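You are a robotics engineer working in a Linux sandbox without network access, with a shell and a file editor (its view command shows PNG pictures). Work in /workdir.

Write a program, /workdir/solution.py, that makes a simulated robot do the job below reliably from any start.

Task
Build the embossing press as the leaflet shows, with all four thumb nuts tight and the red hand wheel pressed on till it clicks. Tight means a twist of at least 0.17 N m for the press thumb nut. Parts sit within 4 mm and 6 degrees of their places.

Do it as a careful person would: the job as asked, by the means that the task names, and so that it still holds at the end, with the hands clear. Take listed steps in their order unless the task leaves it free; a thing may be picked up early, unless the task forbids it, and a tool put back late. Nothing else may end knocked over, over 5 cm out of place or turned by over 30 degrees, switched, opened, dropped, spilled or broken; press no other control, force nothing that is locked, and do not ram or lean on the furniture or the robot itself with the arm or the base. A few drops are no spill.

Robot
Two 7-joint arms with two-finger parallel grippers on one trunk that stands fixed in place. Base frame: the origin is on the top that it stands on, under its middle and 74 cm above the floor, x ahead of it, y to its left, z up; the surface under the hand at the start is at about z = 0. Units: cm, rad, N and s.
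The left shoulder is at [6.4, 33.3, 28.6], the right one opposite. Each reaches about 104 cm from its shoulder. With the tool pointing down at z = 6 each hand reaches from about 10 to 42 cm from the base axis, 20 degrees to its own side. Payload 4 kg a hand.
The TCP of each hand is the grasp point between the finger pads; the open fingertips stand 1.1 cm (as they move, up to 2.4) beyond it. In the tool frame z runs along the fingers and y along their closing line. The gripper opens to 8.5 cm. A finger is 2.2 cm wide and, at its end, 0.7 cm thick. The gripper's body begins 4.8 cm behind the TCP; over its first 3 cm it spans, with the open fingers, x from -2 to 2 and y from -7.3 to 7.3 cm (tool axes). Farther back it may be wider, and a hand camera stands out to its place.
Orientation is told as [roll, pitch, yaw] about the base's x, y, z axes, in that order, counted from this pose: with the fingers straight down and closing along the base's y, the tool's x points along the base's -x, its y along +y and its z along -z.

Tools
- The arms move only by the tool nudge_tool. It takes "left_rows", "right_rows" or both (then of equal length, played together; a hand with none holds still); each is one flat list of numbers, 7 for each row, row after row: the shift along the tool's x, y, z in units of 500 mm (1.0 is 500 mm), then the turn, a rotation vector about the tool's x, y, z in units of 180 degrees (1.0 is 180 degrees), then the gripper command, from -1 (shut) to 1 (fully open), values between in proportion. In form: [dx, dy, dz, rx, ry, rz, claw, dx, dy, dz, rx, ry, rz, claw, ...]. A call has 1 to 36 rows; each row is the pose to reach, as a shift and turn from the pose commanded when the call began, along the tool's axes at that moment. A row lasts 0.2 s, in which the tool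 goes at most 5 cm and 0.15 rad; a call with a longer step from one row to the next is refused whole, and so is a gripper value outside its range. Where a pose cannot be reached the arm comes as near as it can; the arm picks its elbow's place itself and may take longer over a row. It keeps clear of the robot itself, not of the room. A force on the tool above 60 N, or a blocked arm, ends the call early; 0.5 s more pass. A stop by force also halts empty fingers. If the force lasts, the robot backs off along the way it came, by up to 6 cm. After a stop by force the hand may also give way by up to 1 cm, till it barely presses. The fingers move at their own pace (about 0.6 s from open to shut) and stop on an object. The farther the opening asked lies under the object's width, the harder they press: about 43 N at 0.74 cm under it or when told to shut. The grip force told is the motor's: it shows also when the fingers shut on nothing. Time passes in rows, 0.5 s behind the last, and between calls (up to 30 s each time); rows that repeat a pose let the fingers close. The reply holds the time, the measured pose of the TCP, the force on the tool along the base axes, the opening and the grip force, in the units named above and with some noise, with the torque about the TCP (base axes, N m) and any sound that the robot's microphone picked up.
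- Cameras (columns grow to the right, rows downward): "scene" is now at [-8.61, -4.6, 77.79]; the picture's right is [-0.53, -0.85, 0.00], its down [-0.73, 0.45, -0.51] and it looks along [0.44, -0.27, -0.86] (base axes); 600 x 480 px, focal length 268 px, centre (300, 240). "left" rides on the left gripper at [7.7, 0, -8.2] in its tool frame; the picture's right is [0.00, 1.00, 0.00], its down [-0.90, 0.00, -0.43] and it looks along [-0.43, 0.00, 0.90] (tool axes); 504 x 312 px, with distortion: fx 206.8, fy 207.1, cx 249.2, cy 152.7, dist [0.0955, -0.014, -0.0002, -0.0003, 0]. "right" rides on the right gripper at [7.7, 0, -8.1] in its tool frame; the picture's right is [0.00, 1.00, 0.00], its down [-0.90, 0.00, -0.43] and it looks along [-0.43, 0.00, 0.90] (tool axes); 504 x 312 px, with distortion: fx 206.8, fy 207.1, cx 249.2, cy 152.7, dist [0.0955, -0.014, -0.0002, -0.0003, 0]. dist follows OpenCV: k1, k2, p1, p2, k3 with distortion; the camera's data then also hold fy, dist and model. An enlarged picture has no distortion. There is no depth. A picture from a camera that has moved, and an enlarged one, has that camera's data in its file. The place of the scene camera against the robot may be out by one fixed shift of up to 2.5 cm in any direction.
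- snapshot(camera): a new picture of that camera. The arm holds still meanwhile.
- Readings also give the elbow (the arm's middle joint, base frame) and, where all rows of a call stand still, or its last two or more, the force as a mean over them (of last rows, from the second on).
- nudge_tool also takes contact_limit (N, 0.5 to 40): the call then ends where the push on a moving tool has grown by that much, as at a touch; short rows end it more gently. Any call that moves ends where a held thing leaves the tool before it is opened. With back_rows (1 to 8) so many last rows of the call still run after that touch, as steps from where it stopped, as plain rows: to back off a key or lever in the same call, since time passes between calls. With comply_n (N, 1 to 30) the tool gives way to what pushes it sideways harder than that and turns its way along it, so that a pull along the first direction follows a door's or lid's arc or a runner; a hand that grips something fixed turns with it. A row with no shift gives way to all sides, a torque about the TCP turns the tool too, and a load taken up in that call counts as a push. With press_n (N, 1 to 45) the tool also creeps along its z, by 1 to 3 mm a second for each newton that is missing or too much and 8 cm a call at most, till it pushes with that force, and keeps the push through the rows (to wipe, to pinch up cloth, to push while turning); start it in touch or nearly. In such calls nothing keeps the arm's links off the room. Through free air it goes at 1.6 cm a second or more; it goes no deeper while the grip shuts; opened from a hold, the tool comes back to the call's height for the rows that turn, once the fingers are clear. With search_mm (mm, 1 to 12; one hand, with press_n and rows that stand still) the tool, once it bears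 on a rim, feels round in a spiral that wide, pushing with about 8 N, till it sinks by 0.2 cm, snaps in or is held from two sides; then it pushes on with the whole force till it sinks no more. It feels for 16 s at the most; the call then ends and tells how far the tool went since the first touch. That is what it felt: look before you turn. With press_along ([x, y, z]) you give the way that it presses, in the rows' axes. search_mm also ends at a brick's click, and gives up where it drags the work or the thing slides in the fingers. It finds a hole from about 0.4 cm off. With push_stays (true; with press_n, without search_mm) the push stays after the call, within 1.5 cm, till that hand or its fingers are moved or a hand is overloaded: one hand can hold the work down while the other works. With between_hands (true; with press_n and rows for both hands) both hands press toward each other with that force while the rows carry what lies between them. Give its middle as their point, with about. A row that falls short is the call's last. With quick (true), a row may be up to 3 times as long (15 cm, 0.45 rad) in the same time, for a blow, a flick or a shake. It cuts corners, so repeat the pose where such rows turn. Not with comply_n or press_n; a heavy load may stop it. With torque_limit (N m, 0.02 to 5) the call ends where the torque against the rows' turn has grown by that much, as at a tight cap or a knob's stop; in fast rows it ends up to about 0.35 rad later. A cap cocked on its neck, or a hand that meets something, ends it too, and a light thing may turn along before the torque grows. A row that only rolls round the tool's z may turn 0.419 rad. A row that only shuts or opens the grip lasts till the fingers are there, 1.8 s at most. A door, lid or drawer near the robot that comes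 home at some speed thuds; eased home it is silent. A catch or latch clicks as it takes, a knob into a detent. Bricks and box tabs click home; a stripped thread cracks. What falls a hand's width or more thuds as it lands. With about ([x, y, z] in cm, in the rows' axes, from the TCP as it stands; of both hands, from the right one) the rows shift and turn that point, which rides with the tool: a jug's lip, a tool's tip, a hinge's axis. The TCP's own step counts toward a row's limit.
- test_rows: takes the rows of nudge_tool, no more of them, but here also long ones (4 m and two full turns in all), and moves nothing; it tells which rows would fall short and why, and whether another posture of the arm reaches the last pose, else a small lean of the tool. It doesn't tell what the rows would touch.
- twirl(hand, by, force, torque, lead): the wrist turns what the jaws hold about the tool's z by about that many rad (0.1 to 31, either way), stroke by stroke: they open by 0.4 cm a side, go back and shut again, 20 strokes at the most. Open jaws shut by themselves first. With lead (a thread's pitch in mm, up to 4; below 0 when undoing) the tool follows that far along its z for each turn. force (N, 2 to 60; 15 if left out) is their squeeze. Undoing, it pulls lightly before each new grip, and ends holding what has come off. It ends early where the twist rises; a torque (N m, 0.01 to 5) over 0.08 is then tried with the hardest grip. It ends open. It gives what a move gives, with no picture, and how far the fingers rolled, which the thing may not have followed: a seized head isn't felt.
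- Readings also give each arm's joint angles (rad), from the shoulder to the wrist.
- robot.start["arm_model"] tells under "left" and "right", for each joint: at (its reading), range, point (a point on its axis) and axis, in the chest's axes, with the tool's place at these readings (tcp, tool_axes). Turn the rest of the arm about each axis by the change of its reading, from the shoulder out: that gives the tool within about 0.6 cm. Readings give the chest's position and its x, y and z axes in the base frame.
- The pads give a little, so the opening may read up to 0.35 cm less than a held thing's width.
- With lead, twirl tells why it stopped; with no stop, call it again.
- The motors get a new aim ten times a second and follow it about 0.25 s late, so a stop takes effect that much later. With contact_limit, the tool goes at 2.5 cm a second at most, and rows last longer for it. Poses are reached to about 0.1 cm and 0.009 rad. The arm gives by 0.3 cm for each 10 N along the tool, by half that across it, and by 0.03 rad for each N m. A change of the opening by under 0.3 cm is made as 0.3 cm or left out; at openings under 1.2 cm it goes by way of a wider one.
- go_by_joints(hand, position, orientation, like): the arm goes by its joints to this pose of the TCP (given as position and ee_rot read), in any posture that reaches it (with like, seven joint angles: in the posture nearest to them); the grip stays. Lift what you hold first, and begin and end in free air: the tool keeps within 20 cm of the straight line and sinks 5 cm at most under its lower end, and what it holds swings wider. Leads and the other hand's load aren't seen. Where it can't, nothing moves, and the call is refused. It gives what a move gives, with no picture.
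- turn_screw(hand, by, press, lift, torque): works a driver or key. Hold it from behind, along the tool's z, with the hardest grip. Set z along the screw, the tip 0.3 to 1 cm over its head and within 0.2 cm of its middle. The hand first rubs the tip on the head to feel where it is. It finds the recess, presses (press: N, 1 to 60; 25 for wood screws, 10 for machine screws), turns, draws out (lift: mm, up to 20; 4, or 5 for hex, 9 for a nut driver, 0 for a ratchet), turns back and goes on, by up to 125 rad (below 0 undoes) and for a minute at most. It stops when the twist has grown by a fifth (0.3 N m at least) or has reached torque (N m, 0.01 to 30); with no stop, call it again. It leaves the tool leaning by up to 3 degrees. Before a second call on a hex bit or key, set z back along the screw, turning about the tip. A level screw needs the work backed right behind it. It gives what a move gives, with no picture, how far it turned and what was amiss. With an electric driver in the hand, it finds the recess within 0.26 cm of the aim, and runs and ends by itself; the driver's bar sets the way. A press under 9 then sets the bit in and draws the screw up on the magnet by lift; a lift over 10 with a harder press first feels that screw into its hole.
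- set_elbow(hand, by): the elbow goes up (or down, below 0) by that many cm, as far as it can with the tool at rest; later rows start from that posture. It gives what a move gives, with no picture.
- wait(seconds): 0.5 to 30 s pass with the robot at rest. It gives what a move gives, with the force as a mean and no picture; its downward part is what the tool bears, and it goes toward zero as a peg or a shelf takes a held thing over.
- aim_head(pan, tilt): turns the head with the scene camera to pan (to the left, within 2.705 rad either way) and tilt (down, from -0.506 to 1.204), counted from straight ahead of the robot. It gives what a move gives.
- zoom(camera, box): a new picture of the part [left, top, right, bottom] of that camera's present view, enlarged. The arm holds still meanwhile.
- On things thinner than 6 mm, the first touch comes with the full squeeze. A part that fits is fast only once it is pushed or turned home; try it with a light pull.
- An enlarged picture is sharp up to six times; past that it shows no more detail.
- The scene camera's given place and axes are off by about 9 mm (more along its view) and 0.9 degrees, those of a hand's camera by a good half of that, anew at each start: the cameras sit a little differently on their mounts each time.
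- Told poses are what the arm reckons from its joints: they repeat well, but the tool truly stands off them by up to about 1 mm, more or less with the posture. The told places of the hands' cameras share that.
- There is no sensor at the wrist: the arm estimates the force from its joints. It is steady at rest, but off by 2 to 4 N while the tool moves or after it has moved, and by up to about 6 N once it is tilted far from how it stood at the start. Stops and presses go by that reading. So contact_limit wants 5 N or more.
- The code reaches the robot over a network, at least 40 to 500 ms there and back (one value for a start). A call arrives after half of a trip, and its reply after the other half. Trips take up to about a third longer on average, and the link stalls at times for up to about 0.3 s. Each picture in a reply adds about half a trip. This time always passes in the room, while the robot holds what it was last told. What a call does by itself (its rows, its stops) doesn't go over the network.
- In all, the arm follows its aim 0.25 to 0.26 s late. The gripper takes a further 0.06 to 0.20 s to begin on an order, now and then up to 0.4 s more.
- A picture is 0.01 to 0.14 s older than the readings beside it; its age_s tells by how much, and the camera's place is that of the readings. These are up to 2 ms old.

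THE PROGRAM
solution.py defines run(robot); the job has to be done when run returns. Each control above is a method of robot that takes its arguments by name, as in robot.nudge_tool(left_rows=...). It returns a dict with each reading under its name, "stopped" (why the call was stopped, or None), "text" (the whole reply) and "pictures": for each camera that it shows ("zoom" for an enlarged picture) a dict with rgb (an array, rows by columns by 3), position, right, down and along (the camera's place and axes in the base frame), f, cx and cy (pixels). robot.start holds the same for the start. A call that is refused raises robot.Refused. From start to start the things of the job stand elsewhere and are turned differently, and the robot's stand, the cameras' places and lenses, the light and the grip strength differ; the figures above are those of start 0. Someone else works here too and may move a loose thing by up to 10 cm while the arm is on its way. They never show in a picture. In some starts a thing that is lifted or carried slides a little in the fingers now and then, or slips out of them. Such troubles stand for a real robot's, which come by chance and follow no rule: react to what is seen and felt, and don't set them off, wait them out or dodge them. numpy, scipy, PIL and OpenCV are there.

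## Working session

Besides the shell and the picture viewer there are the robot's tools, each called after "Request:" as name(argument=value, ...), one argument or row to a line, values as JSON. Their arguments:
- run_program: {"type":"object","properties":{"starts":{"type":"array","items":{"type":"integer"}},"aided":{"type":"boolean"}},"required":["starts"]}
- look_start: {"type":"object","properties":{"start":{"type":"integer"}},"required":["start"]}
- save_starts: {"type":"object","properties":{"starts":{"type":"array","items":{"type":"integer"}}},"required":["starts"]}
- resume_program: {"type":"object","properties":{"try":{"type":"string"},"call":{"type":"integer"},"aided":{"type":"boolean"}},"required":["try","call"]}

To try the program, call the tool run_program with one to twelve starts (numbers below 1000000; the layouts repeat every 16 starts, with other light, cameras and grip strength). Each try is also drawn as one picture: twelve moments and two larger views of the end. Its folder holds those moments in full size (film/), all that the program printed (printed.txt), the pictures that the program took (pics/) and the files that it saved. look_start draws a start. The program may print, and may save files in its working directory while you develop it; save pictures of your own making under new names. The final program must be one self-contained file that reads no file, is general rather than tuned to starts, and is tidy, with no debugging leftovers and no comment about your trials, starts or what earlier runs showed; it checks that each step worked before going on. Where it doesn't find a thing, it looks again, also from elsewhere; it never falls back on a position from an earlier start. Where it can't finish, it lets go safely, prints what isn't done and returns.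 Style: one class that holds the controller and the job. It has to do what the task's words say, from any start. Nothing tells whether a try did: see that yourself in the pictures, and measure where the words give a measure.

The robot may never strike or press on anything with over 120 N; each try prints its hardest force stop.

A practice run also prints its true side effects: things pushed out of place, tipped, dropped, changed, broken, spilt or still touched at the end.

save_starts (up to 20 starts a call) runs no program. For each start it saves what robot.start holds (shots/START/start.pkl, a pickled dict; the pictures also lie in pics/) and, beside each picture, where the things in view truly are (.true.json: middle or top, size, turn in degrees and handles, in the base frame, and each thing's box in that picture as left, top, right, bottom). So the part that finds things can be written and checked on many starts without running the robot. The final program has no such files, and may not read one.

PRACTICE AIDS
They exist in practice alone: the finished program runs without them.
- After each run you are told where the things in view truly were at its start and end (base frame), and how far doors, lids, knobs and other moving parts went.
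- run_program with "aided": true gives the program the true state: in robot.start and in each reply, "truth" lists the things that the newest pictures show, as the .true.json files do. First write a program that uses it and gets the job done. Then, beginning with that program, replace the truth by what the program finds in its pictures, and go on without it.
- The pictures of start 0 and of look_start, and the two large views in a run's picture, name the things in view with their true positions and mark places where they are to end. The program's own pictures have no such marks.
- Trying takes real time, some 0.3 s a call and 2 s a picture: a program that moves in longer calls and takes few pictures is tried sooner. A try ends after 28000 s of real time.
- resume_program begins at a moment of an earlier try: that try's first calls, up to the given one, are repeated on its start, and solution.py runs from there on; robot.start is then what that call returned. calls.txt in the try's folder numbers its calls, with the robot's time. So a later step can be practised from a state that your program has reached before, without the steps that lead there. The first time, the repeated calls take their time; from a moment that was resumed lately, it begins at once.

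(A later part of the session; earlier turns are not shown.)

```bash
cd /workdir && ls && wc -l src/*.py dev/harness.py && cat mk.sh && cat src/a_geom.py
```

```text
dev
mk.sh
pics
runs
shots
solution.py
src
src_v1
src_v2
src_v3
src_v4
start0
  206 src/a_geom.py
  134 src/b_parts.py
  102 src/c_kin.py
  325 src/d_vision.py
  158 src/e_steps.py
  832 src/f_job.py
  151 dev/harness.py
 1908 total
#!/bin/bash
# usage: mk.sh ['CONFIG python'] [experiment file]
cd /workdir
cat src/a_geom.py src/b_parts.py src/c_kin.py src/d_vision.py src/e_steps.py src/f_job.py dev/harness.py > solution.py
echo "CONFIG.update($1)" >> solution.py
[ -n "$2" ] && cat $2 >> solution.py
python3 -c "import solution"
import functools
import itertools
from types import SimpleNamespace as Record

import cv2
import numpy as np
from scipy.optimize import least_squares
from scipy.spatial import ConvexHull, KDTree
from scipy.spatial.transform import Rotation

X, Y, Z = np.eye(3)


# ---------------------------------------------------------------- poses (4 x 4 matrices, cm)

def unit(v):
    return v / np.maximum(np.linalg.norm(v, axis=-1, keepdims=True), 1e-12)


def wrap(angle):
    return (angle + np.pi) % (2 * np.pi) - np.pi


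def pose(place=(0, 0, 0), axes=np.eye(3)):
    T = np.eye(4)
    T[:3, :3], T[:3, 3] = axes, place
    return T


def shift(x=0.0, y=0.0, z=0.0):
    return pose((x, y, z))


def turn(axis, angle):
    return pose(axes=cv2.Rodrigues(np.asarray(axis, float) * angle)[0])


def step(vector):
    """The pose for a shift and a rotation vector."""
    return pose(vector[:3], cv2.Rodrigues(np.array(vector[3:6], float))[0])


def vector_of(T):
    return np.r_[T[:3, 3], Rotation.from_matrix(T[:3, :3]).as_rotvec()]


def inv(T):
    return pose(-T[:3, :3].T @ T[:3, 3], T[:3, :3].T)


def apply(T, points):
    return np.asarray(points, float) @ T[:3, :3].T + T[:3, 3]


def flat(x, y, z, yaw):
    return shift(x, y, z) @ turn(Z, yaw)


def yaw_of(T):
    return np.arctan2(T[1, 0], T[0, 0])


def on_table(T, height=0.0):
    """The pose made level at z = 0; the point at that height on its z axis stays over its place."""
    return flat(*apply(T, height * Z)[:2], 0, yaw_of(T))


def angle_between(a, b):
    return np.arccos(np.clip(unit(a) @ unit(b), -1, 1))


def between(a, b, pace, turn_pace=0.13):
    """Even steps from pose a to pose b."""
    v = vector_of(inv(a) @ b)
    n = int(np.ceil(max(np.linalg.norm(v[:3]) / pace, np.linalg.norm(v[3:]) / turn_pace, 1)))
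    return [a @ step(v * (k + 1) / n) for k in range(n)]


def along(corners, pace, turn_pace=0.13):
    """Even steps through a list of poses."""
    return [T for a, b in itertools.pairwise(corners) for T in between(a, b, pace, turn_pace)]


def apart(a, b):
    """The level distance between two places."""
    return np.linalg.norm(np.asarray(a)[..., :2] - np.asarray(b)[..., :2], axis=-1)


DOWN = turn(Y, np.pi)


def heading(T):
    """The turn about z of a tool pose, told by its closing line."""
    return np.arctan2(-T[0, 1], T[1, 1])


def hanging(T):
    """The tool pose at the same place and heading, with the fingers straight down."""
    return flat(*T[:3, 3], heading(T)) @ DOWN


# ---------------------------------------------------------------- shapes: unions of convex solids

def box(x, y, z):
    """Corners of a box; each side is a range, or a half width about zero."""
    sides = [s if np.ndim(s) else (-s, s) for s in (x, y, z)]
    return np.array(list(itertools.product(*sides)), float)


def ring(radius, z, x=0.0, y=0.0, n=24):
    a = np.arange(n) * 2 * np.pi / n
    return np.c_[x + radius * np.cos(a), y + radius * np.sin(a), np.full(n, z)]


def drum(radius, z0, z1, x=0.0, y=0.0, top=None, n=24):
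    return np.r_[ring(radius, z0, x, y, n), ring(top or radius, z1, x, y, n)]


def axle(radius, x0, x1):
    return drum(radius, x0, x1)[:, [2, 0, 1]]


def slab(x, y, z0, z1, corner):
    """A plate with rounded corners."""
    return np.vstack([drum(corner, z0, z1, sx * (x - corner), sy * (y - corner), n=16)
                      for sx in (-1, 1) for sy in (-1, 1)])


def padded(points, margin):
    return (points[:, None] + margin * np.r_[np.eye(3), -np.eye(3)]).reshape(-1, 3)


def edge_samples(a, b, spacing):
    n = max(1, int(round(np.linalg.norm(b - a) / spacing)))
    return a + np.outer((np.arange(n) + 0.5) / n, b - a), np.tile((b - a) / n, (n, 1))


def depth_in(solids, points):
    """How deep points lie in the union of the solids (below zero: outside)."""
    return np.max([-(points @ s.planes[:, :3].T + s.planes[:, 3]).max(axis=-1) for s in solids], axis=0)


def make_shape(bodies, marks=(), spacing=0.25):
    """Convex bodies and outlines drawn on level faces -> solids, and points along all edges."""
    solids, rows = [], []
    for corners in bodies:
        hull = ConvexHull(corners)
        corners_used = corners[hull.vertices]
        middle = corners_used.mean(axis=0)
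        solids.append(Record(corners=corners_used, planes=np.unique(hull.equations.round(6), axis=0), middle=middle,
                             radius=np.linalg.norm(corners_used - middle, axis=1).max(),
                             low=hull.min_bound, high=hull.max_bound))
        for i, neighbours in enumerate(hull.neighbors):
            for k, j in enumerate(neighbours):
                n1, n2 = hull.equations[i, :3], hull.equations[j, :3]
                if i < j and n1 @ n2 < 0.99999:
                    p, t = edge_samples(*corners[np.delete(hull.simplices[i], k)], spacing)
                    rows.append(np.c_[p, t, np.tile(np.r_[n1, n2, n1 @ n2 > 0.85], (len(p), 1))])
    rows = np.vstack(rows)
    p, t, n1 = rows[:, :3], unit(rows[:, 3:6]), rows[:, 6:9]
    around = (np.arange(12) + 0.5) * np.pi / 6
    probes = p + 0.01 * (np.cos(around)[:, None, None] * n1 + np.sin(around)[:, None, None] * np.cross(t, n1))
    filled = (depth_in(solids, probes) > 0).sum(axis=0)
    rows = rows[(filled < 11) & ((filled != 6) | (rows[:, 12] > 0))]
    for outline in marks:
        for a, b in zip(outline, np.roll(outline, 1, axis=0)):
            p, t = edge_samples(a, b, spacing)
            rows = np.r_[rows, np.c_[p, t, np.tile(np.r_[Z, Z, 0], (len(p), 1))]]
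    return Record(solids=solids, points=rows[:, :3], along=rows[:, 3:6], n1=rows[:, 6:9], n2=rows[:, 9:12],
                  smooth=rows[:, 12] > 0, corners=np.vstack([s.corners for s in solids]))


def moved_solid(s, T):
    corners, normals = apply(T, s.corners), s.planes[:, :3] @ T[:3, :3].T
    return Record(corners=corners, planes=np.c_[normals, s.planes[:, 3] - normals @ T[:3, 3]], radius=s.radius,
                  middle=apply(T, s.middle), low=corners.min(axis=0), high=corners.max(axis=0))


def outside_of(points, places):
    """How far places lie outside the level outline of the points."""
    planes = ConvexHull(points[:, :2]).equations
    return np.maximum((places[:, :2] @ planes[:, :2].T + planes[:, 2]).max(axis=1), 0)


def joined(pieces):
    """One shape from several, each given with its pose."""
    places = {key: np.vstack([apply(T, getattr(s, key)) for s, T in pieces]) for key in ("points", "corners")}
    ways = {key: np.vstack([getattr(s, key) @ T[:3, :3].T for s, T in pieces]) for key in ("along", "n1", "n2")}
    return Record(solids=[moved_solid(solid, T) for s, T in pieces for solid in s.solids],
                  smooth=np.concatenate([s.smooth for s, T in pieces]), **places, **ways)


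def hidden(shape, T, eye, points):
    """Which points the shape at pose T hides from the eye."""
    eye, points = apply(inv(T), eye), apply(inv(T), points)
    length = np.linalg.norm(points - eye, axis=1)
    rays = (points - eye) / length[:, None]
    out = np.zeros(len(points), bool)
    for s in shape.solids:
        near = np.flatnonzero(~out & (np.linalg.norm(np.cross(rays, s.middle - eye), axis=1) < s.radius))
        slope = rays[near] @ s.planes[:, :3].T
        t = -(s.planes[:, :3] @ eye + s.planes[:, 3] + 0.012) / np.where(np.abs(slope) < 1e-9, 1e-9, slope)
        enter = np.where(slope < -1e-9, t, 0).max(axis=1)
        leave = np.where(slope >= -1e-9, t, np.inf).min(axis=1)
        out[near] = (enter > 0) & (enter < np.minimum(leave, length[near]))
    return out
```

```bash
cd /workdir && cat src/b_parts.py src/c_kin.py
```

```text
# ---------------------------------------------------------------- the kit
# The press frame has its origin under the middle of the base, the label toward -y and the wheel toward +x.

SIDES = (-1, 1)
RODS = [(sx * 4.1, sy * 2.6) for sy in SIDES for sx in SIDES]
ROD_TOP = 12.6
PRESS_HEIGHT = 13.2
LABEL = np.array([[-3.53, -5.6, 1.4], [3.53, -5.6, 1.4], [3.53, -6.74, 1.4], [-3.53, -6.74, 1.4]])


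def span(side, near, far):
    return sorted((side * near, side * far))


def base_shape():
    ear = [(3.29, 4.75), (2.85, 4.75), (2.85, 5.05), (3.05, 5.25), (3.29, 5.25)]
    bodies = [box(7.17, 6.97, (0, 1.3))] + [box(3.29, span(s, 4.34, 5.28), (1.4, 4.75)) for s in SIDES]
    for x, y in RODS:
        bodies += [drum(0.275, 1.4, 10.6, x, y, n=12), drum(0.3, 10.6, 12.25, x, y, n=12),
                   drum(0.3, 12.25, ROD_TOP, x, y, top=0.2, n=12),
                   np.array([[np.sign(x) * u, np.sign(y) * v, z] for u, z in ear for v in (4.34, 5.28)])]
    return make_shape(bodies, [LABEL])


def frame_shape():
    post = [(0.625, 0), (3.58, 0), (3.58, 8.78), (0.82, 8.78), (0.625, 8.6)]
    posts = [np.array([[x, s * y, z] for x in (-0.685, 0.685) for y, z in post]) for s in SIDES]
    return make_shape(posts + [box(0.685, 0.625, (0, 1.3))], [ring(0.325, 8.78, 0, s * 2.6, 12) for s in SIDES])


def roller_shape(*extra):
    return make_shape([axle(1.5, -3.23, 3.23), axle(0.6, -5.12, -3.23), axle(0.6, 3.23, 5.12), *extra])


def bed_shape():
    ends = [[(7.5, 0.6), (7.5, 1), (-3.3, 1), (-3.42, 0.88), (-3.42, 0.6)],
            [(-7.5, 0.6), (-7.5, 1), (-6.8, 1), (-6.68, 0.88), (-6.68, 0.6)]]
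    return make_shape([box(2.8, 7.5, (0, 0.6))] + [box(span(s, 2.45, 2.8), (-6.68, -3.42), (0.6, 0.72)) for s in SIDES]
                      + [np.array([[x, y, z] for x in (-2.8, 2.8) for y, z in end]) for end in ends])


def block_shape():
    cheeks = [box(span(s, 0.74, 1.0), 1.09, (1.04, 2.2)) for s in SIDES]
    return make_shape([box(0.74, 0.58, (0.1, 2.2)), box(0.65, 0.5, (0, 0.1)), *cheeks], spacing=0.12)


def nut_shape():
    return make_shape([drum(1.125, 0.47, 1.4, top=1.145, n=32), drum(0.7, 0, 0.47)], [ring(0.308, 1.4)], spacing=0.12)


def kind(shape, colour, core, rest=0.6, repeats=2, roll=None, sure=0.85, lies=()):
    """core: points inside the coloured part; rest: height of the origin in the tray;
    repeats: how often it looks the same in one turn about z (0: round); roll: an axis it is round about;
    sure: the score of a clear sighting; lies: the turns (axis, degrees) by which it can have fallen over."""
    turns = [np.eye(4)] + [turn(axis, np.radians(degrees)) for axis, degrees in lies]
    return Record(shape=shape, colour=colour, core=np.array(core, float), rest=rest, repeats=repeats, roll=roll,
                  sure=sure, lies=[shift(z=-apply(T, shape.corners)[:, 2].min()) @ T for T in turns])


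def grid(x, y, z):
    return list(itertools.product(x, y, z))


KINDS = {
    "base": kind(base_shape(), "dark", grid((-6.2, 6.2), (-6, -3, 0, 3, 6), [1.3]) + grid((-2, 2), (-2, 2), [1.3]),
                 rest=0.0, repeats=1),
    "frame": kind(frame_shape(), "teal", grid([0], (-3.2, -1.4, 1.4, 3.2), (1, 4, 7)),
                  lies=[(Y, 90), (X, 90), (X, 180)]),
    "steel roller": kind(roller_shape(), "light", grid((-2.5, 0, 2.5), (-0.5, 0.5), [0]), rest=2.4, roll=0, sure=0.75),
    "bed": kind(bed_shape(), "light", grid((-2, 0, 2), (-6, -2, 2, 6), [0.5]), rest=1.4, repeats=1,
                lies=[(Y, 180), (X, 90), (X, -90)]),
    "die": kind(make_shape([box(2.4, 1.6, (0, 0.4))], spacing=0.15), "brass",
                grid((-2, -0.7, 0.7, 2), (-1.3, 0, 1.3), [0.3]), rest=1.4, sure=0.95, lies=[(X, 90), (Y, 90)]),
    "drive roller": kind(roller_shape(axle(0.45, 5.12, 7.32)), "black", grid((-2.5, 0, 2.5), (-0.8, 0, 0.8), [0]),
                         rest=2.4, repeats=1, roll=0, sure=0.72),
    "block": kind(block_shape(), "orange", grid((-0.5, 0.5), (-0.3, 0.3), (0.8, 1.9)),
                  lies=[(X, 90), (Y, 90), (X, 180), (X, 66), (Y, 74)]),
    "top plate": kind(make_shape([slab(5.2, 3.7, 0, 0.8, 0.6), box(0.48, 2.32, (0.8, 2.95))],
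                                 [ring(0.33, 0.8, x, y, 12) for x, y in RODS]),
                      "teal", grid((-4.4, -2.6, 2.6, 4.4), (-1.6, 0, 1.6), [0.7]) + grid((-2, 2), (-3.2, 3.2), [0.7]),
                      lies=[(Y, 155.5), (X, 122.7), (X, 90), (Y, 90)]),
    "nut": kind(nut_shape(), "brass", ring(0.75, 1.2, n=8), repeats=0, roll=2, sure=0.75,
                lies=[(X, 90), (X, 180), (X, 41)]),
    "wheel": kind(make_shape([drum(2.5, 0.7, 1.8, n=42), drum(1.14, 1.8, 2.2, n=32), drum(0.9, 0, 0.7)], spacing=0.2),
                  "red", ring(1.9, 1.6, n=12), repeats=0, roll=2, sure=0.55,
                  lies=[(X, 23.6), (X, 90), (X, 163.6), (X, 180)]),
}
STAR = ring(0.56, 0.44, n=12) * np.tile([[1, 1, 1], [0.55, 0.55, 1]], (6, 1))
STARS = make_shape([box(2.4, 1.6, (0, 0.4))], [STAR + p for p in grid((-1.37, 0, 1.37), (-0.68, 0.68), [0])], 0.1)


# ---------------------------------------------------------------- the hand, in its tool frame

OPEN = 8.5


def tip_length(width):
    """How far the fingertips stand beyond the TCP; they swing forward as they shut."""
    return np.sqrt(5.71 ** 2 - (width / 2 - 0.49) ** 2) - 3.25


@functools.cache
def hand_shape(width):
    y, tip = width / 2, tip_length(width)
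    elbow = -8.6 + 0.3 * (OPEN - width)
    bodies = [np.r_[box(1.5, 2.1, (-5.0, -4.8)), box(1.5, 4.1, (-10, -7.5))], drum(3.8, -17, -10, n=12),
              drum(4.7, -34, -17, n=12), box((-5.6, -3), 2.0, (-12, -8.2)), box((6.3, 9.8), 1.4, (-11.6, -8.3)),
              box((3.5, 7), 0.6, (-12.6, -10.2)), box((3, 8.3), 4.6, (-17.2, -13.4))]
    for s in SIDES:
        bodies += [box(1.1, span(s, y, y + 0.7), (tip - 3.75, tip)),
                   box(1.1, span(s, y + 0.7, y + 1.35), (tip - 3.75, tip - 0.6)),
                   np.r_[box(1.5, span(s, y + 0.1, y + 1.5), (tip - 5, tip - 3.75)),
                         box(1.5, span(s, y + 2, y + 3.2), (tip - 5.4, tip - 4.5))],
                   np.r_[box(1.8, span(s, y + 0.15, y + 1.35), (tip - 5.4, tip - 5.2)),
                         box(1.95, span(s, 0.6, 1.95), (-8.2, -7.4))],
                   np.r_[box(1.4, span(s, y + 2, y + 3.2), (tip - 5.4, tip - 5.2)),
                         box(1.5, span(s, 5.6, 7.0), (elbow - 0.6, elbow + 0.4))]]
    return make_shape(bodies, spacing=0.5)


def clearance(a, A, b, B):
    """Roughly the least gap between shape a at pose A and shape b at pose B."""
    least = 5.0
    for one, other, T in ((a, b, inv(B) @ A), (b, a, inv(A) @ B)):
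        points = apply(T, np.r_[one.points, one.corners])
        for s in other.solids:
            near = points[((points > s.low - least) & (points < s.high + least)).all(axis=1)]
            if len(near):
                least = min(least, max(0.0, -depth_in([s], near).max()))
            if least == 0:
                return least
    return least


# ---------------------------------------------------------------- arm kinematics

HAND_POINTS = np.array([[0, 0, 0, 1], [0, 0, -10, 1], [0, 0, -20, 1], [0, 0, -30, 1], [9, 0, -12, 1]])


def arm_from(model, chest):
    """The joint screws of one arm in the base frame, and the places of the robot's own uprights."""
    axes = unit(np.array(model["axis"], float) @ chest[:3, :3].T)
    tool_axes = Rotation.from_matrix(np.array(model["tool_axes"], float).T).as_matrix()
    points = apply(chest, model["point"])
    return Record(at=np.array(model["at"]), limits=np.array(model["range"]), axes=axes, points=points,
                  cross=np.array([np.cross(np.eye(3), a) for a in axes]), tool=chest @ pose(model["tcp"], tool_axes),
                  foot=points[0] * (1, 1, 0), posts=points[0] * np.array([[1, 1, 0], [1, -1, 0], [0, 0, 0]]))


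def forward(arm, q):
    """Tool poses, joint points and joint axes for rows of joint angles."""
    T = np.tile(np.eye(4), (len(q), 1, 1))
    points, axes = np.empty((2, len(q), 7, 3))
    for j, K in enumerate(arm.cross):
        points[:, j] = T[:, :3, :3] @ arm.points[j] + T[:, :3, 3]
        axes[:, j] = T[:, :3, :3] @ arm.axes[j]
        a = (q[:, j] - arm.at[j])[:, None, None]
        joint = np.tile(np.eye(4), (len(q), 1, 1))
        joint[:, :3, :3] += np.sin(a) * K + (1 - np.cos(a)) * (K @ K)
        joint[:, :3, 3] = arm.points[j] - joint[:, :3, :3] @ arm.points[j]
        T = T @ joint
    return T @ arm.tool, points, axes


def solve_joints(arm, goals, q, rounds):
    """Brings rows of joint angles to their goals with the third joint kept; also tells which arrived."""
    q = q.copy()
    for _ in range(rounds):
        T, points, axes = forward(arm, q)
        error = np.c_[(goals[:, :3, 3] - T[:, :3, 3]) / 30,
                      Rotation.from_matrix(goals[:, :3, :3] @ T[:, :3, :3].transpose(0, 2, 1)).as_rotvec()]
        size = np.linalg.norm(error, axis=1)
        if size.max() < 1e-3:
            break
        J = np.concatenate([np.cross(axes, T[:, None, :3, 3] - points) / 30, axes], axis=2)
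        J[:, 2] = 0
        damping = (1e-4 + 0.05 * size ** 2)[:, None, None] * np.eye(6)
        q += (J @ np.linalg.solve(J.transpose(0, 2, 1) @ J + damping, error[..., None]))[..., 0].clip(-0.5, 0.5)
    return wrap(q), size < 3e-3


def postures(arm, paths):
    """For each path of tool poses: the cost of the best elbow-up posture along it, and its first joint angles."""
    paths = np.asarray(paths)
    swivels = np.array([0.0, -0.35, 0.35, -0.8, 0.8])
    goals = np.repeat(paths, len(swivels), axis=0)
    q = np.zeros((len(goals), 7)) + [0, 0.4, 0, 1.6, 0, 1.15, 0]
    q[:, 2] = np.tile(swivels, len(paths))
    wrist = goals[:, 0, :3, 3] - 31 * goals[:, 0, :3, 2] - arm.foot
    T, points, axes = forward(arm, q)
    now = points[:, 5] - arm.foot
    q[:, 0] = wrap(np.arctan2(wrist[:, 1], wrist[:, 0]) - np.arctan2(now[:, 1], now[:, 0])) * np.sign(arm.axes[0, 2])
    T, points, axes = forward(arm, q)
    q[:, 6] = np.arctan2((np.cross(T[:, :3, 0], goals[:, 0, :3, 0]) * axes[:, 6]).sum(axis=1),
                         (T[:, :3, 0] * goals[:, 0, :3, 0]).sum(axis=1))
    cost = 0.3 * np.abs(q[:, 2])
    worst = np.full(len(q), np.inf)
    for k in range(paths.shape[1]):
        before = q
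        q, arrived = solve_joints(arm, goals[:, k], q, 14)
        if k == 0:
            first = q
        else:
            arrived &= np.abs(q - before).max(axis=1) < 2.0
        room = np.minimum(q - arm.limits[:, 0], arm.limits[:, 1] - q)
        room[:, 3] = np.minimum(2.5 * (arm.limits[3, 1] - q[:, 3]), 0.7 * (q[:, 3] - 0.2))
        room[:, 5] = np.minimum(2 * room[:, 5], q[:, 5] + 0.4)
        worst = np.minimum(worst, np.where(arrived, room.min(axis=1), -1))
    cost = np.where(worst > 0.1, cost + 3 * np.maximum(0.7 - worst, 0) ** 2 / 0.36, np.inf).reshape(len(paths), -1)
    best = cost.argmin(axis=1)
    near = apart((HAND_POINTS @ paths.swapaxes(2, 3))[..., None, :], arm.posts).min(axis=(1, 2, 3))
    cost = cost.min(axis=1) + np.where(near > 10.5, 0.5 * np.maximum(14 - near, 0), np.inf)
    return cost, first.reshape(len(paths), -1, 7)[np.arange(len(paths)), best]


def leeway(arm, q, poses):
    """How far the joints keep from their limits while the tool goes through close-lying poses."""
    q, least = np.array([q]), np.inf
    for T in poses:
        reached, arrived = solve_joints(arm, T[None], q, 8)
        q = q + wrap(reached - q)
        room = np.minimum(q - arm.limits[:, 0], arm.limits[:, 1] - q)[0, [1, 3, 5, 6]].min()
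        least = min(least, room if arrived[0] else -1)
    return least


def routes(start, goal, n=25):
    """Straight ways between two tool poses: turning either way round, directly or by way of pointing straight down."""
    shares = np.linspace(0, 1, n)
    leans = [vector_of(inv(hanging(T)) @ T)[3:] for T in (start, goal)]
    swing = wrap(heading(goal) - heading(start))
    for part, angle in itertools.product((1.0, 0.3), (swing, swing - 2 * np.pi * np.sign(swing))):
        yield np.array([flat(*start[:3, 3] + s * (goal - start)[:3, 3], heading(start) + s * angle) @ DOWN
                        @ turn(leans[0] * ramp(s, part, 0) + leans[1] * ramp(s, 1 - part, 1), 1) for s in shares])
```

```bash
cd /workdir && cat src/d_vision.py
```

```text
# ---------------------------------------------------------------- vision: colours, edges and model fitting

BINS = 8


def ramp(x, zero, one):
    return np.clip((x - zero) / (one - zero), 0, 1)


def log_colour(rgb):
    """Redness, yellowness and brightness."""
    r, g, b = np.moveaxis(np.log(cv2.GaussianBlur(rgb.astype(np.float32), (0, 0), 0.8) + 8), -1, 0)
    return np.stack([r - g, g - b, g], axis=-1)


def wood_colour(rgb):
    """The colour of the wooden top in a wide picture; it serves as the white balance."""
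    c = log_colour(rgb).reshape(-1, 3)
    c = c[c[:, 2] > np.median(c[:, 2]) - 0.4]
    warmth = c[:, 0] + c[:, 1]
    return np.median(c[warmth > np.median(warmth)], axis=0)


def colour_maps(rgb, wood):
    u, v, light = np.moveaxis(log_colour(rgb) - wood + (0.15, 0.21, 0), -1, 0)
    grey = ramp(np.hypot(u, v), 0.19, 0.12)
    glare = ramp(rgb[..., :2].min(axis=-1).astype(float), 235, 248) * ramp(v, 0.0, 0.1)
    return {"teal": ramp(u, -0.12, -0.25),
            "orange": ramp(u, 0.26, 0.35) * ramp(v, 0.08, 0.16) * ramp(v - u, 0.12, 0.02),
            "red": ramp(u, 0.22, 0.38) * ramp(v, 0.14, 0.06),
            "brass": np.maximum(ramp(v, 0.33, 0.48) * ramp(v - u, 0.15, 0.3), glare),
            "light": grey * ramp(light, -0.55, -0.25),
            "dark": grey * ramp(light, 0.05, -0.2) * ramp(v, 0.04, 0.0),
            "black": grey * ramp(light, -0.4, -0.7),
            "wood": ramp(np.hypot(u - 0.16, v - 0.23), 0.19, 0.12)}


def camera_pose(picture):
    axes = Rotation.from_matrix(np.c_[picture["right"], picture["down"], picture["along"]]).as_matrix()
    return pose(picture["position"], axes)


def make_view(picture, lens, wood, screens=()):
    """A picture made ready for fitting. lens corrects the camera's told pose; screens are (shape, pose) in front."""
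    rgb, told = np.asarray(picture["rgb"]), camera_pose(picture)
    tone = 16 * np.sqrt(cv2.GaussianBlur(rgb.astype(np.float32), (0, 0), 0.8) + 10)
    return Record(rgb=rgb, tone=tone, told=told, camera=told @ lens, f=picture["f"], screens=list(screens),
                  centre=np.array([picture["cx"], picture["cy"]]) - 0.5, size=np.array(rgb.shape[1::-1]),
                  colours=colour_maps(rgb, wood), edges={})


def project(view, points):
    p = apply(inv(view.camera), points)
    return p[..., :2] / np.maximum(p[..., 2:], 0.5) * view.f + view.centre


def ground_points(view, pixels, z):
    rays = np.c_[(pixels - view.centre) / view.f, np.ones(len(pixels))] @ view.camera[:3, :3].T
    return view.camera[:3, 3] + rays * (z - view.camera[2, 3]) / np.minimum(rays[:, 2:], -1e-3)


def inside(view, pixels, margin=2):
    return ((pixels > margin) & (pixels < view.size - 1 - margin)).all(axis=-1)


def sample(image, pixels, *layer):
    x, y = (np.clip(pixels[..., k] + 0.5, 0, image.shape[-1 - k] - 1).astype(int) for k in (0, 1))
    return image[(*layer, y, x)]


def edge_maps(view, blur):
    """Edge strength by direction, spread over about blur pixels."""
    blur = int(np.clip(round(blur), 0, 12))
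    if "fine" not in view.edges:
        gx, gy = (cv2.Sobel(view.tone, cv2.CV_32F, *d, scale=0.125) for d in ((1, 0), (0, 1)))
        xx, yy, xy = (gx * gx).sum(axis=2), (gy * gy).sum(axis=2), (gx * gy).sum(axis=2)
        size, doubled = np.maximum(np.sqrt(xx + yy) - 1.0, 0), np.arctan2(-2 * xy, yy - xx)
        view.edges["fine"] = [size / (size + 5) * np.maximum(np.cos(doubled - 2 * np.pi * k / BINS), 0) ** 2
                              for k in range(BINS)]
    if blur not in view.edges:
        disc = cv2.getStructuringElement(cv2.MORPH_ELLIPSE, (2 * (blur // 2) + 1,) * 2)
        maps = np.array([cv2.GaussianBlur(cv2.dilate(m, disc), (0, 0), 0.5 + blur / 2) for m in view.edges["fine"]])
        view.edges[blur] = maps - 0.5 * maps.mean(axis=0)
    return view.edges[blur]


def facing(shape, index, eye):
    """Which edge points face an eye given in the shape's frame (one eye, or rows of them)."""
    a, b = (eye @ n[index].T > (n[index] * shape.points[index]).sum(axis=1) for n in (shape.n1, shape.n2))
    return np.where(shape.smooth[index], a != b, a | b)


def in_sight(view, points, blockers):
    seen = inside(view, project(view, points))
    for shape, T in [*blockers, *view.screens]:
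        seen[seen] = ~hidden(shape, T, view.camera[:3, 3], points[seen])
    return seen


def visible_edges(view, shape, T, blockers):
    index = np.flatnonzero(facing(shape, slice(None), apply(inv(T), view.camera[:3, 3])))
    return index[in_sight(view, apply(T, shape.points[index]), [(shape, T), *blockers])]


def pose_scores(view, part, poses, index, core, blur):
    """How well the part, at each of the poses, explains the edges and colours of the view."""
    shape, maps, out = part.shape, edge_maps(view, blur), []
    points = np.r_[shape.points[index], shape.points[index] + shape.along[index], core].astype(np.float32)
    n = len(index)
    for chunk in np.array_split(inv(view.camera) @ poses, 1 + len(poses) * len(points) // 400000):
        p = points @ chunk[:, :3, :3].transpose(0, 2, 1).astype(np.float32) + chunk[:, None, :3, 3].astype(np.float32)
        pixels = p[..., :2] / np.maximum(p[..., 2:], 0.5) * np.float32(view.f) + view.centre.astype(np.float32)
        run = pixels[:, n:2 * n] - pixels[:, :n]
        eyes = -np.einsum("nij,ni->nj", chunk[:, :3, :3], chunk[:, :3, 3])
        weight = np.hypot(run[..., 0], run[..., 1]) * facing(shape, index, eyes)
        direction = np.rint(np.arctan2(run[..., 1], run[..., 0]) * (BINS / np.pi)).astype(int) % BINS
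        edge = sample(maps, pixels[:, :n], direction) * inside(view, pixels[:, :n])
        colour = sample(view.colours[part.colour], pixels[:, 2 * n:]).mean(axis=1) if len(core) else 1.0
        out.append((weight * edge).sum(axis=1) / (weight.sum(axis=1) + 1e-6) * (0.15 + 0.85 * colour))
    return np.concatenate(out)


def stepped(T, about, vectors):
    """The poses that T takes after steps (rows of shift and rotation) in the frame about."""
    steps = np.tile(np.eye(4), (len(vectors), 1, 1))
    steps[:, :3, :3], steps[:, :3, 3] = Rotation.from_rotvec(vectors[:, 3:]).as_matrix(), vectors[:, :3]
    return about @ steps @ inv(about) @ T


def search_pose(views, part, T, about, spread, blockers):
    """Coarse search near T by rounds of sampling; gives the best step, in units of spread."""
    random = np.random.default_rng(0)
    radius = np.linalg.norm(apply(inv(about) @ T, part.shape.corners), axis=1).max()
    reach = max(spread[:2].max(), 0.6 * radius * spread[3:].max())
    prepared = []
    for view in views:
        index = random.permutation(visible_edges(view, part.shape, T, blockers))[:250]
        core = part.core[in_sight(view, apply(T, part.core), blockers)]
        prepared.append((view, index, core, reach * view.f / np.linalg.norm(view.camera[:3, 3] - T[:3, 3])))
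    best, scale = np.zeros((1, 6)), 1.0
    while scale == 1 or scale * max(p[3] for p in prepared) > 0.7:
        tries = np.r_[best, best[random.integers(len(best), size=900)] + scale * random.normal(size=(900, 6))]
        poses = stepped(T, about, tries * spread)
        score = sum(pose_scores(view, part, poses, index, core, 0.5 * scale * pixels)
                    for view, index, core, pixels in prepared)
        best = tries[np.argsort(-score * np.exp(-0.006 * (tries ** 2).sum(axis=1)))[:30]]
        scale *= 0.4
    return best[0]


def match_edges(view, shape, T, index, reach):
    """For edge points of a shape: their picture normals, how far along them an edge lies, its strength, a weight."""
    pixels = project(view, apply(T, shape.points[index]))
    run = project(view, apply(T, shape.points[index] + shape.along[index])) - pixels
    tangent = unit(run)
    normal = tangent[:, ::-1] * (1, -1)
    steps = np.arange(-int(reach) - 3, int(reach) + 4)
    profile = 0
    for side in (-1.5, 0, 1.5):
        at = (pixels[:, None] + steps[:, None] * normal[:, None] + side * tangent[:, None]).astype(np.float32)
        profile = profile + cv2.remap(view.tone, at[..., 0], at[..., 1], cv2.INTER_LINEAR,
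                                      borderMode=cv2.BORDER_REPLICATE)
    slope = np.linalg.norm(profile[:, 2:] - profile[:, :-2], axis=2) / 6
    before, middle, after, steps = slope[:, :-2], slope[:, 1:-1], slope[:, 2:], steps[2:-2]
    merit = np.sqrt(middle) * (middle >= before) * (middle > after) * np.exp(-0.5 * (steps / (0.6 * reach)) ** 2)
    pick = np.arange(len(index)), merit.argmax(axis=1)
    a, b, c = before[pick], middle[pick], after[pick]
    offset = steps[pick[1]] + np.clip(0.5 * (a - c) / np.minimum(a - 2 * b + c, -1e-6), -0.5, 0.5)
    return normal, offset, ramp(b, 1.0, 6.0) * (merit[pick] > 0), np.minimum(np.linalg.norm(run, axis=1), 8)


def fit_pose(views, part, T, spread, about=None, blockers=(), search=True):
    """Fits the part's pose, expected within spread (three shifts, three turns in the frame about) of T.
    support is the share of its edges that were found; score and trust weigh in the colour, much and a little, and
    are about 1 for a clear sighting; evidence also grows with the length of the edges."""
    shape, start = part.shape, T
    spread = np.maximum(np.array(spread, float), 1e-5)
    about = pose(apply(T, part.core.mean(axis=0))) if about is None else about
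    x = search_pose(views, part, T, about, spread, blockers) if search else np.zeros(6)
    for round_, reach in enumerate((5, 4, 3, 2.5, 2, 2)):
        poses = stepped(start, about, np.r_[[x], x + 0.01 * np.eye(6)] * spread)
        T = poses[0]
        if round_ % 3 == 0:
            edges = [visible_edges(view, shape, T, blockers) for view in views]
        rows = []
        for view, index in zip(views, edges):
            if len(index):
                normal, *found = match_edges(view, shape, T, index, reach)
                pixels = np.array([project(view, apply(P, shape.points[index])) for P in poses])
                rows.append(np.column_stack([((pixels[1:] - pixels[0]) * normal).sum(axis=2).T / 0.01, *found]))
        if not rows:
            return Record(pose=start, support=0.0, score=0.0, trust=0.0, evidence=0.0, step=np.zeros(6))
        rows = np.vstack(rows)
        J, (offset, strength, length) = rows[:, :6], rows[:, 6:].T
        dx = np.zeros(6)
        for _ in range(5):
            weight = strength * length / 25 / (1 + ((offset - J @ dx) / (0.35 * reach)) ** 2) ** 1.5
            dx = np.linalg.solve((J.T * weight) @ J + np.eye(6), (J.T * weight) @ offset - x)
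        x = x + dx
    T = stepped(start, about, x[None] * spread)[0]
    support = (length * strength * np.exp(-0.5 * ((offset - J @ dx) / 1.5) ** 2)).sum() / length.sum()
    core = apply(T, part.core)
    colours = np.concatenate([sample(view.colours[part.colour], project(view, core[in_sight(view, core, blockers)]))
                              for view in views])
    colour = colours.mean() if len(colours) else 0.5
    return Record(pose=T, support=support, score=support * (0.15 + 0.85 * colour) / part.sure,
                  trust=support * (0.6 + 0.4 * colour) / part.sure,
                  evidence=length.sum() * (support * (0.6 + 0.4 * colour) / part.sure - 0.55), step=x * spread)


def track(views, part, T, spread, about=None, blockers=(), wide=None):
    """Fits a part close to where it was; a pose in the wide range is taken only if it fits much better."""
    best = fit_pose(views, part, T, spread, about, blockers, search=False)
    for scope, lead in ((spread, 1.05), (wide or 4 * np.array(spread), 1.22)):
        if best.support < 0.92 / lead:
            fit = fit_pose(views, part, T, scope, about, blockers)
            best = fit if fit.support > lead * best.support else best
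    return best


def spot(view, part, rest, area, count):
    """The likeliest places of a part anywhere in the view. rest is its pose on the origin; area tests places."""
    random = np.random.default_rng(0)
    middle = apply(rest, part.core.mean(axis=0))
    radius = np.linalg.norm(apply(rest, part.shape.corners) - middle, axis=1).max()
    pitch = np.clip(0.13 * radius, 0.3, 0.9)
    pixels_per_cm = view.f / (view.camera[2, 3] - middle[2])
    stride = max(1.0, pitch * pixels_per_cm)
    pixels = np.stack(np.meshgrid(*(np.arange(0, n - 1, stride) for n in view.size)), axis=-1).reshape(-1, 2)
    near_colour = cv2.GaussianBlur(view.colours[part.colour].astype(np.float32), (0, 0), 0.3 * radius * pixels_per_cm)
    places = ground_points(view, pixels[sample(near_colour, pixels) > 0.15], middle[2])
    places = places[area(places)]
    places = places[in_sight(view, places, [])]
    if not len(places):
        return []
    repeats = part.repeats if abs(rest[2, 2]) > 0.99 else 1
    yaws = np.arange(0, 2 * np.pi / repeats, 1.3 * pitch / radius) if repeats else [0.0]
    poses = np.tile([turn(Z, yaw) @ shift(*-middle) @ rest for yaw in yaws], (len(places), 1, 1))
    poses[:, :3, 3] += np.repeat(places, len(yaws), axis=0)
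    core = part.core @ poses[:, :3, :3].transpose(0, 2, 1) + poses[:, None, :3, 3]
    poses = poses[sample(view.colours[part.colour], project(view, core)).mean(axis=1) > 0.5]
    if not len(poses):
        return []
    outline = np.unique(np.concatenate([visible_edges(view, part.shape, T, []) for T in random.choice(poses, 6)]))
    outline = random.permutation(outline)
    for points, keep in ((60, 3000), (300, 400)):
        poses = poses[np.argsort(-pose_scores(view, part, poses, outline[:points], part.core, stride))[:keep]]
    found = []
    while len(poses) and len(found) < count:
        found.append(fit_pose([view], part, poses[0], (pitch, pitch, 0, 0, 0, pitch / radius * (len(yaws) > 1))))
        turned = (poses[:, :3, :2] * poses[0, :3, :2]).sum(axis=1).min(axis=1) < 0.8
        poses = poses[turned | (apart(poses[:, :3, 3], poses[0, :3, 3]) > min(radius, 3.0))]
    return sorted(found, key=lambda fit: -fit.score)


def spot_tumbled(views, part, near, blockers, count):
    """The likeliest poses of a part over a place, at any height and turned any way, as views from two sides show it."""
    random, core = np.random.default_rng(0), part.core - part.core.mean(axis=0)
    radius = np.linalg.norm(core, axis=1).max()
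    places = near * (1, 1, 0) + random.uniform((-1, -1, 0), 1, (40000, 3)) * (4 + radius / 2, 4 + radius / 2, 14)
    for shape, T in blockers:
        places = places[depth_in(shape.solids, apply(inv(T), places)) < -0.2]
    colour = np.ones(len(places))
    for view in views:
        blur = 0.5 * radius * view.f / np.linalg.norm(view.camera[:3, 3] - near)
        colour *= sample(cv2.GaussianBlur(view.colours[part.colour].astype(np.float32), (0, 0), blur),
                         project(view, places)) * in_sight(view, places, blockers)
    places = places[np.argsort(-colour)[:int(40 + 25 * radius ** 2)]]
    poses = np.tile(np.eye(4), (100000, 1, 1))
    poses[:, :3, :3] = Rotation.random(len(poses), random).as_matrix()
    poses[:, :3, 3] = random.choice(places, len(poses)) + random.normal(0, 0.2, (len(poses), 3))
    points = core @ poses[:, :3, :3].swapaxes(1, 2) + poses[:, None, :3, 3]
    colour = sum(sample(view.colours[part.colour], project(view, points)).mean(axis=1) for view in views)
    poses = poses[np.argsort(-colour)[:20000]] @ pose(-part.core.mean(axis=0))
    edges = random.permutation(len(part.shape.points))
    pixels = radius * views[0].f / np.linalg.norm(views[0].camera[:3, 3] - near)
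    for points, keep in ((160, 2000), (900, count)):
        score = sum(pose_scores(view, part, poses, edges[:points], part.core, 0.25 * pixels) for view in views)
        poses = poses[np.argsort(-score)[:keep]]
    return [fit_pose(views, part, T, (0.3, 0.3, 0.4, 0.15, 0.15, 0.15) + 0.06 * radius * np.r_[1, 1, 1, 0, 0, 0],
                     blockers=blockers) for T in poses]


def label_evidence(view, T):
    """Above zero if the label's place on a base at T is warmer in colour than the plate beside it."""
    warmth, tones = log_colour(view.rgb)[..., :2].sum(axis=-1), []
    for x in (np.linspace(-3, 3, 9), (-5.6, -4.6, 4.6, 5.6)):
        points = apply(T, grid(x, (-5.8, -6.55), [1.4]))
        points = points[in_sight(view, points, [(KINDS["base"].shape, T)])]
        if len(points) < 4:
            return 0.0
        tones.append(np.median(sample(warmth, project(view, points))))
    return tones[0] - tones[1] - 0.08


def star_evidence(views, T):
    """Above zero if stars show on the upper face of a die at T, below zero if that face is seen to be plain."""
    strengths = []
    for view in views:
        index = visible_edges(view, STARS, T, [])
        index = index[STARS.points[index, 2] > 0.42]
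        if len(index) > 100:
            strengths.append(match_edges(view, STARS, T, index, 2)[2].mean())
    return max(strengths) - 0.3 if strengths else 0.0


def calibration(sightings):
    """The correction of the hand camera's told pose, from rounds of (told pose, base pose as the camera saw it)."""
    marks = np.r_[grid((-7, 7), (-7, 7), [1.4]), [(x, y, ROD_TOP) for x, y in RODS]]

    def bearings(T):
        p = apply(T, marks)
        return (p[:, :2] / p[:, 2:]).ravel()

    def errors(x):
        misses = [bearings(inv(told @ step(x[:6])) @ flat(*place[:2], 0, place[2])) - bearings(seen)
                  for place, views in zip(x[6:].reshape(-1, 3), sightings) for told, seen in views]
        return np.r_[np.concatenate(misses) / 0.002, x[:3] / 0.6, x[3:6] / 0.02]

    first = [told @ seen for told, seen in (views[0] for views in sightings)]
    guess = np.r_[np.zeros(6), np.ravel([(*T[:2, 3], yaw_of(T)) for T in first])]
    x = least_squares(errors, guess, loss="soft_l1", x_scale="jac").x
    return step(x[:6]), flat(*x[-3:-1], 0, x[-1]), np.median(np.abs(errors(x))) * 0.002
```

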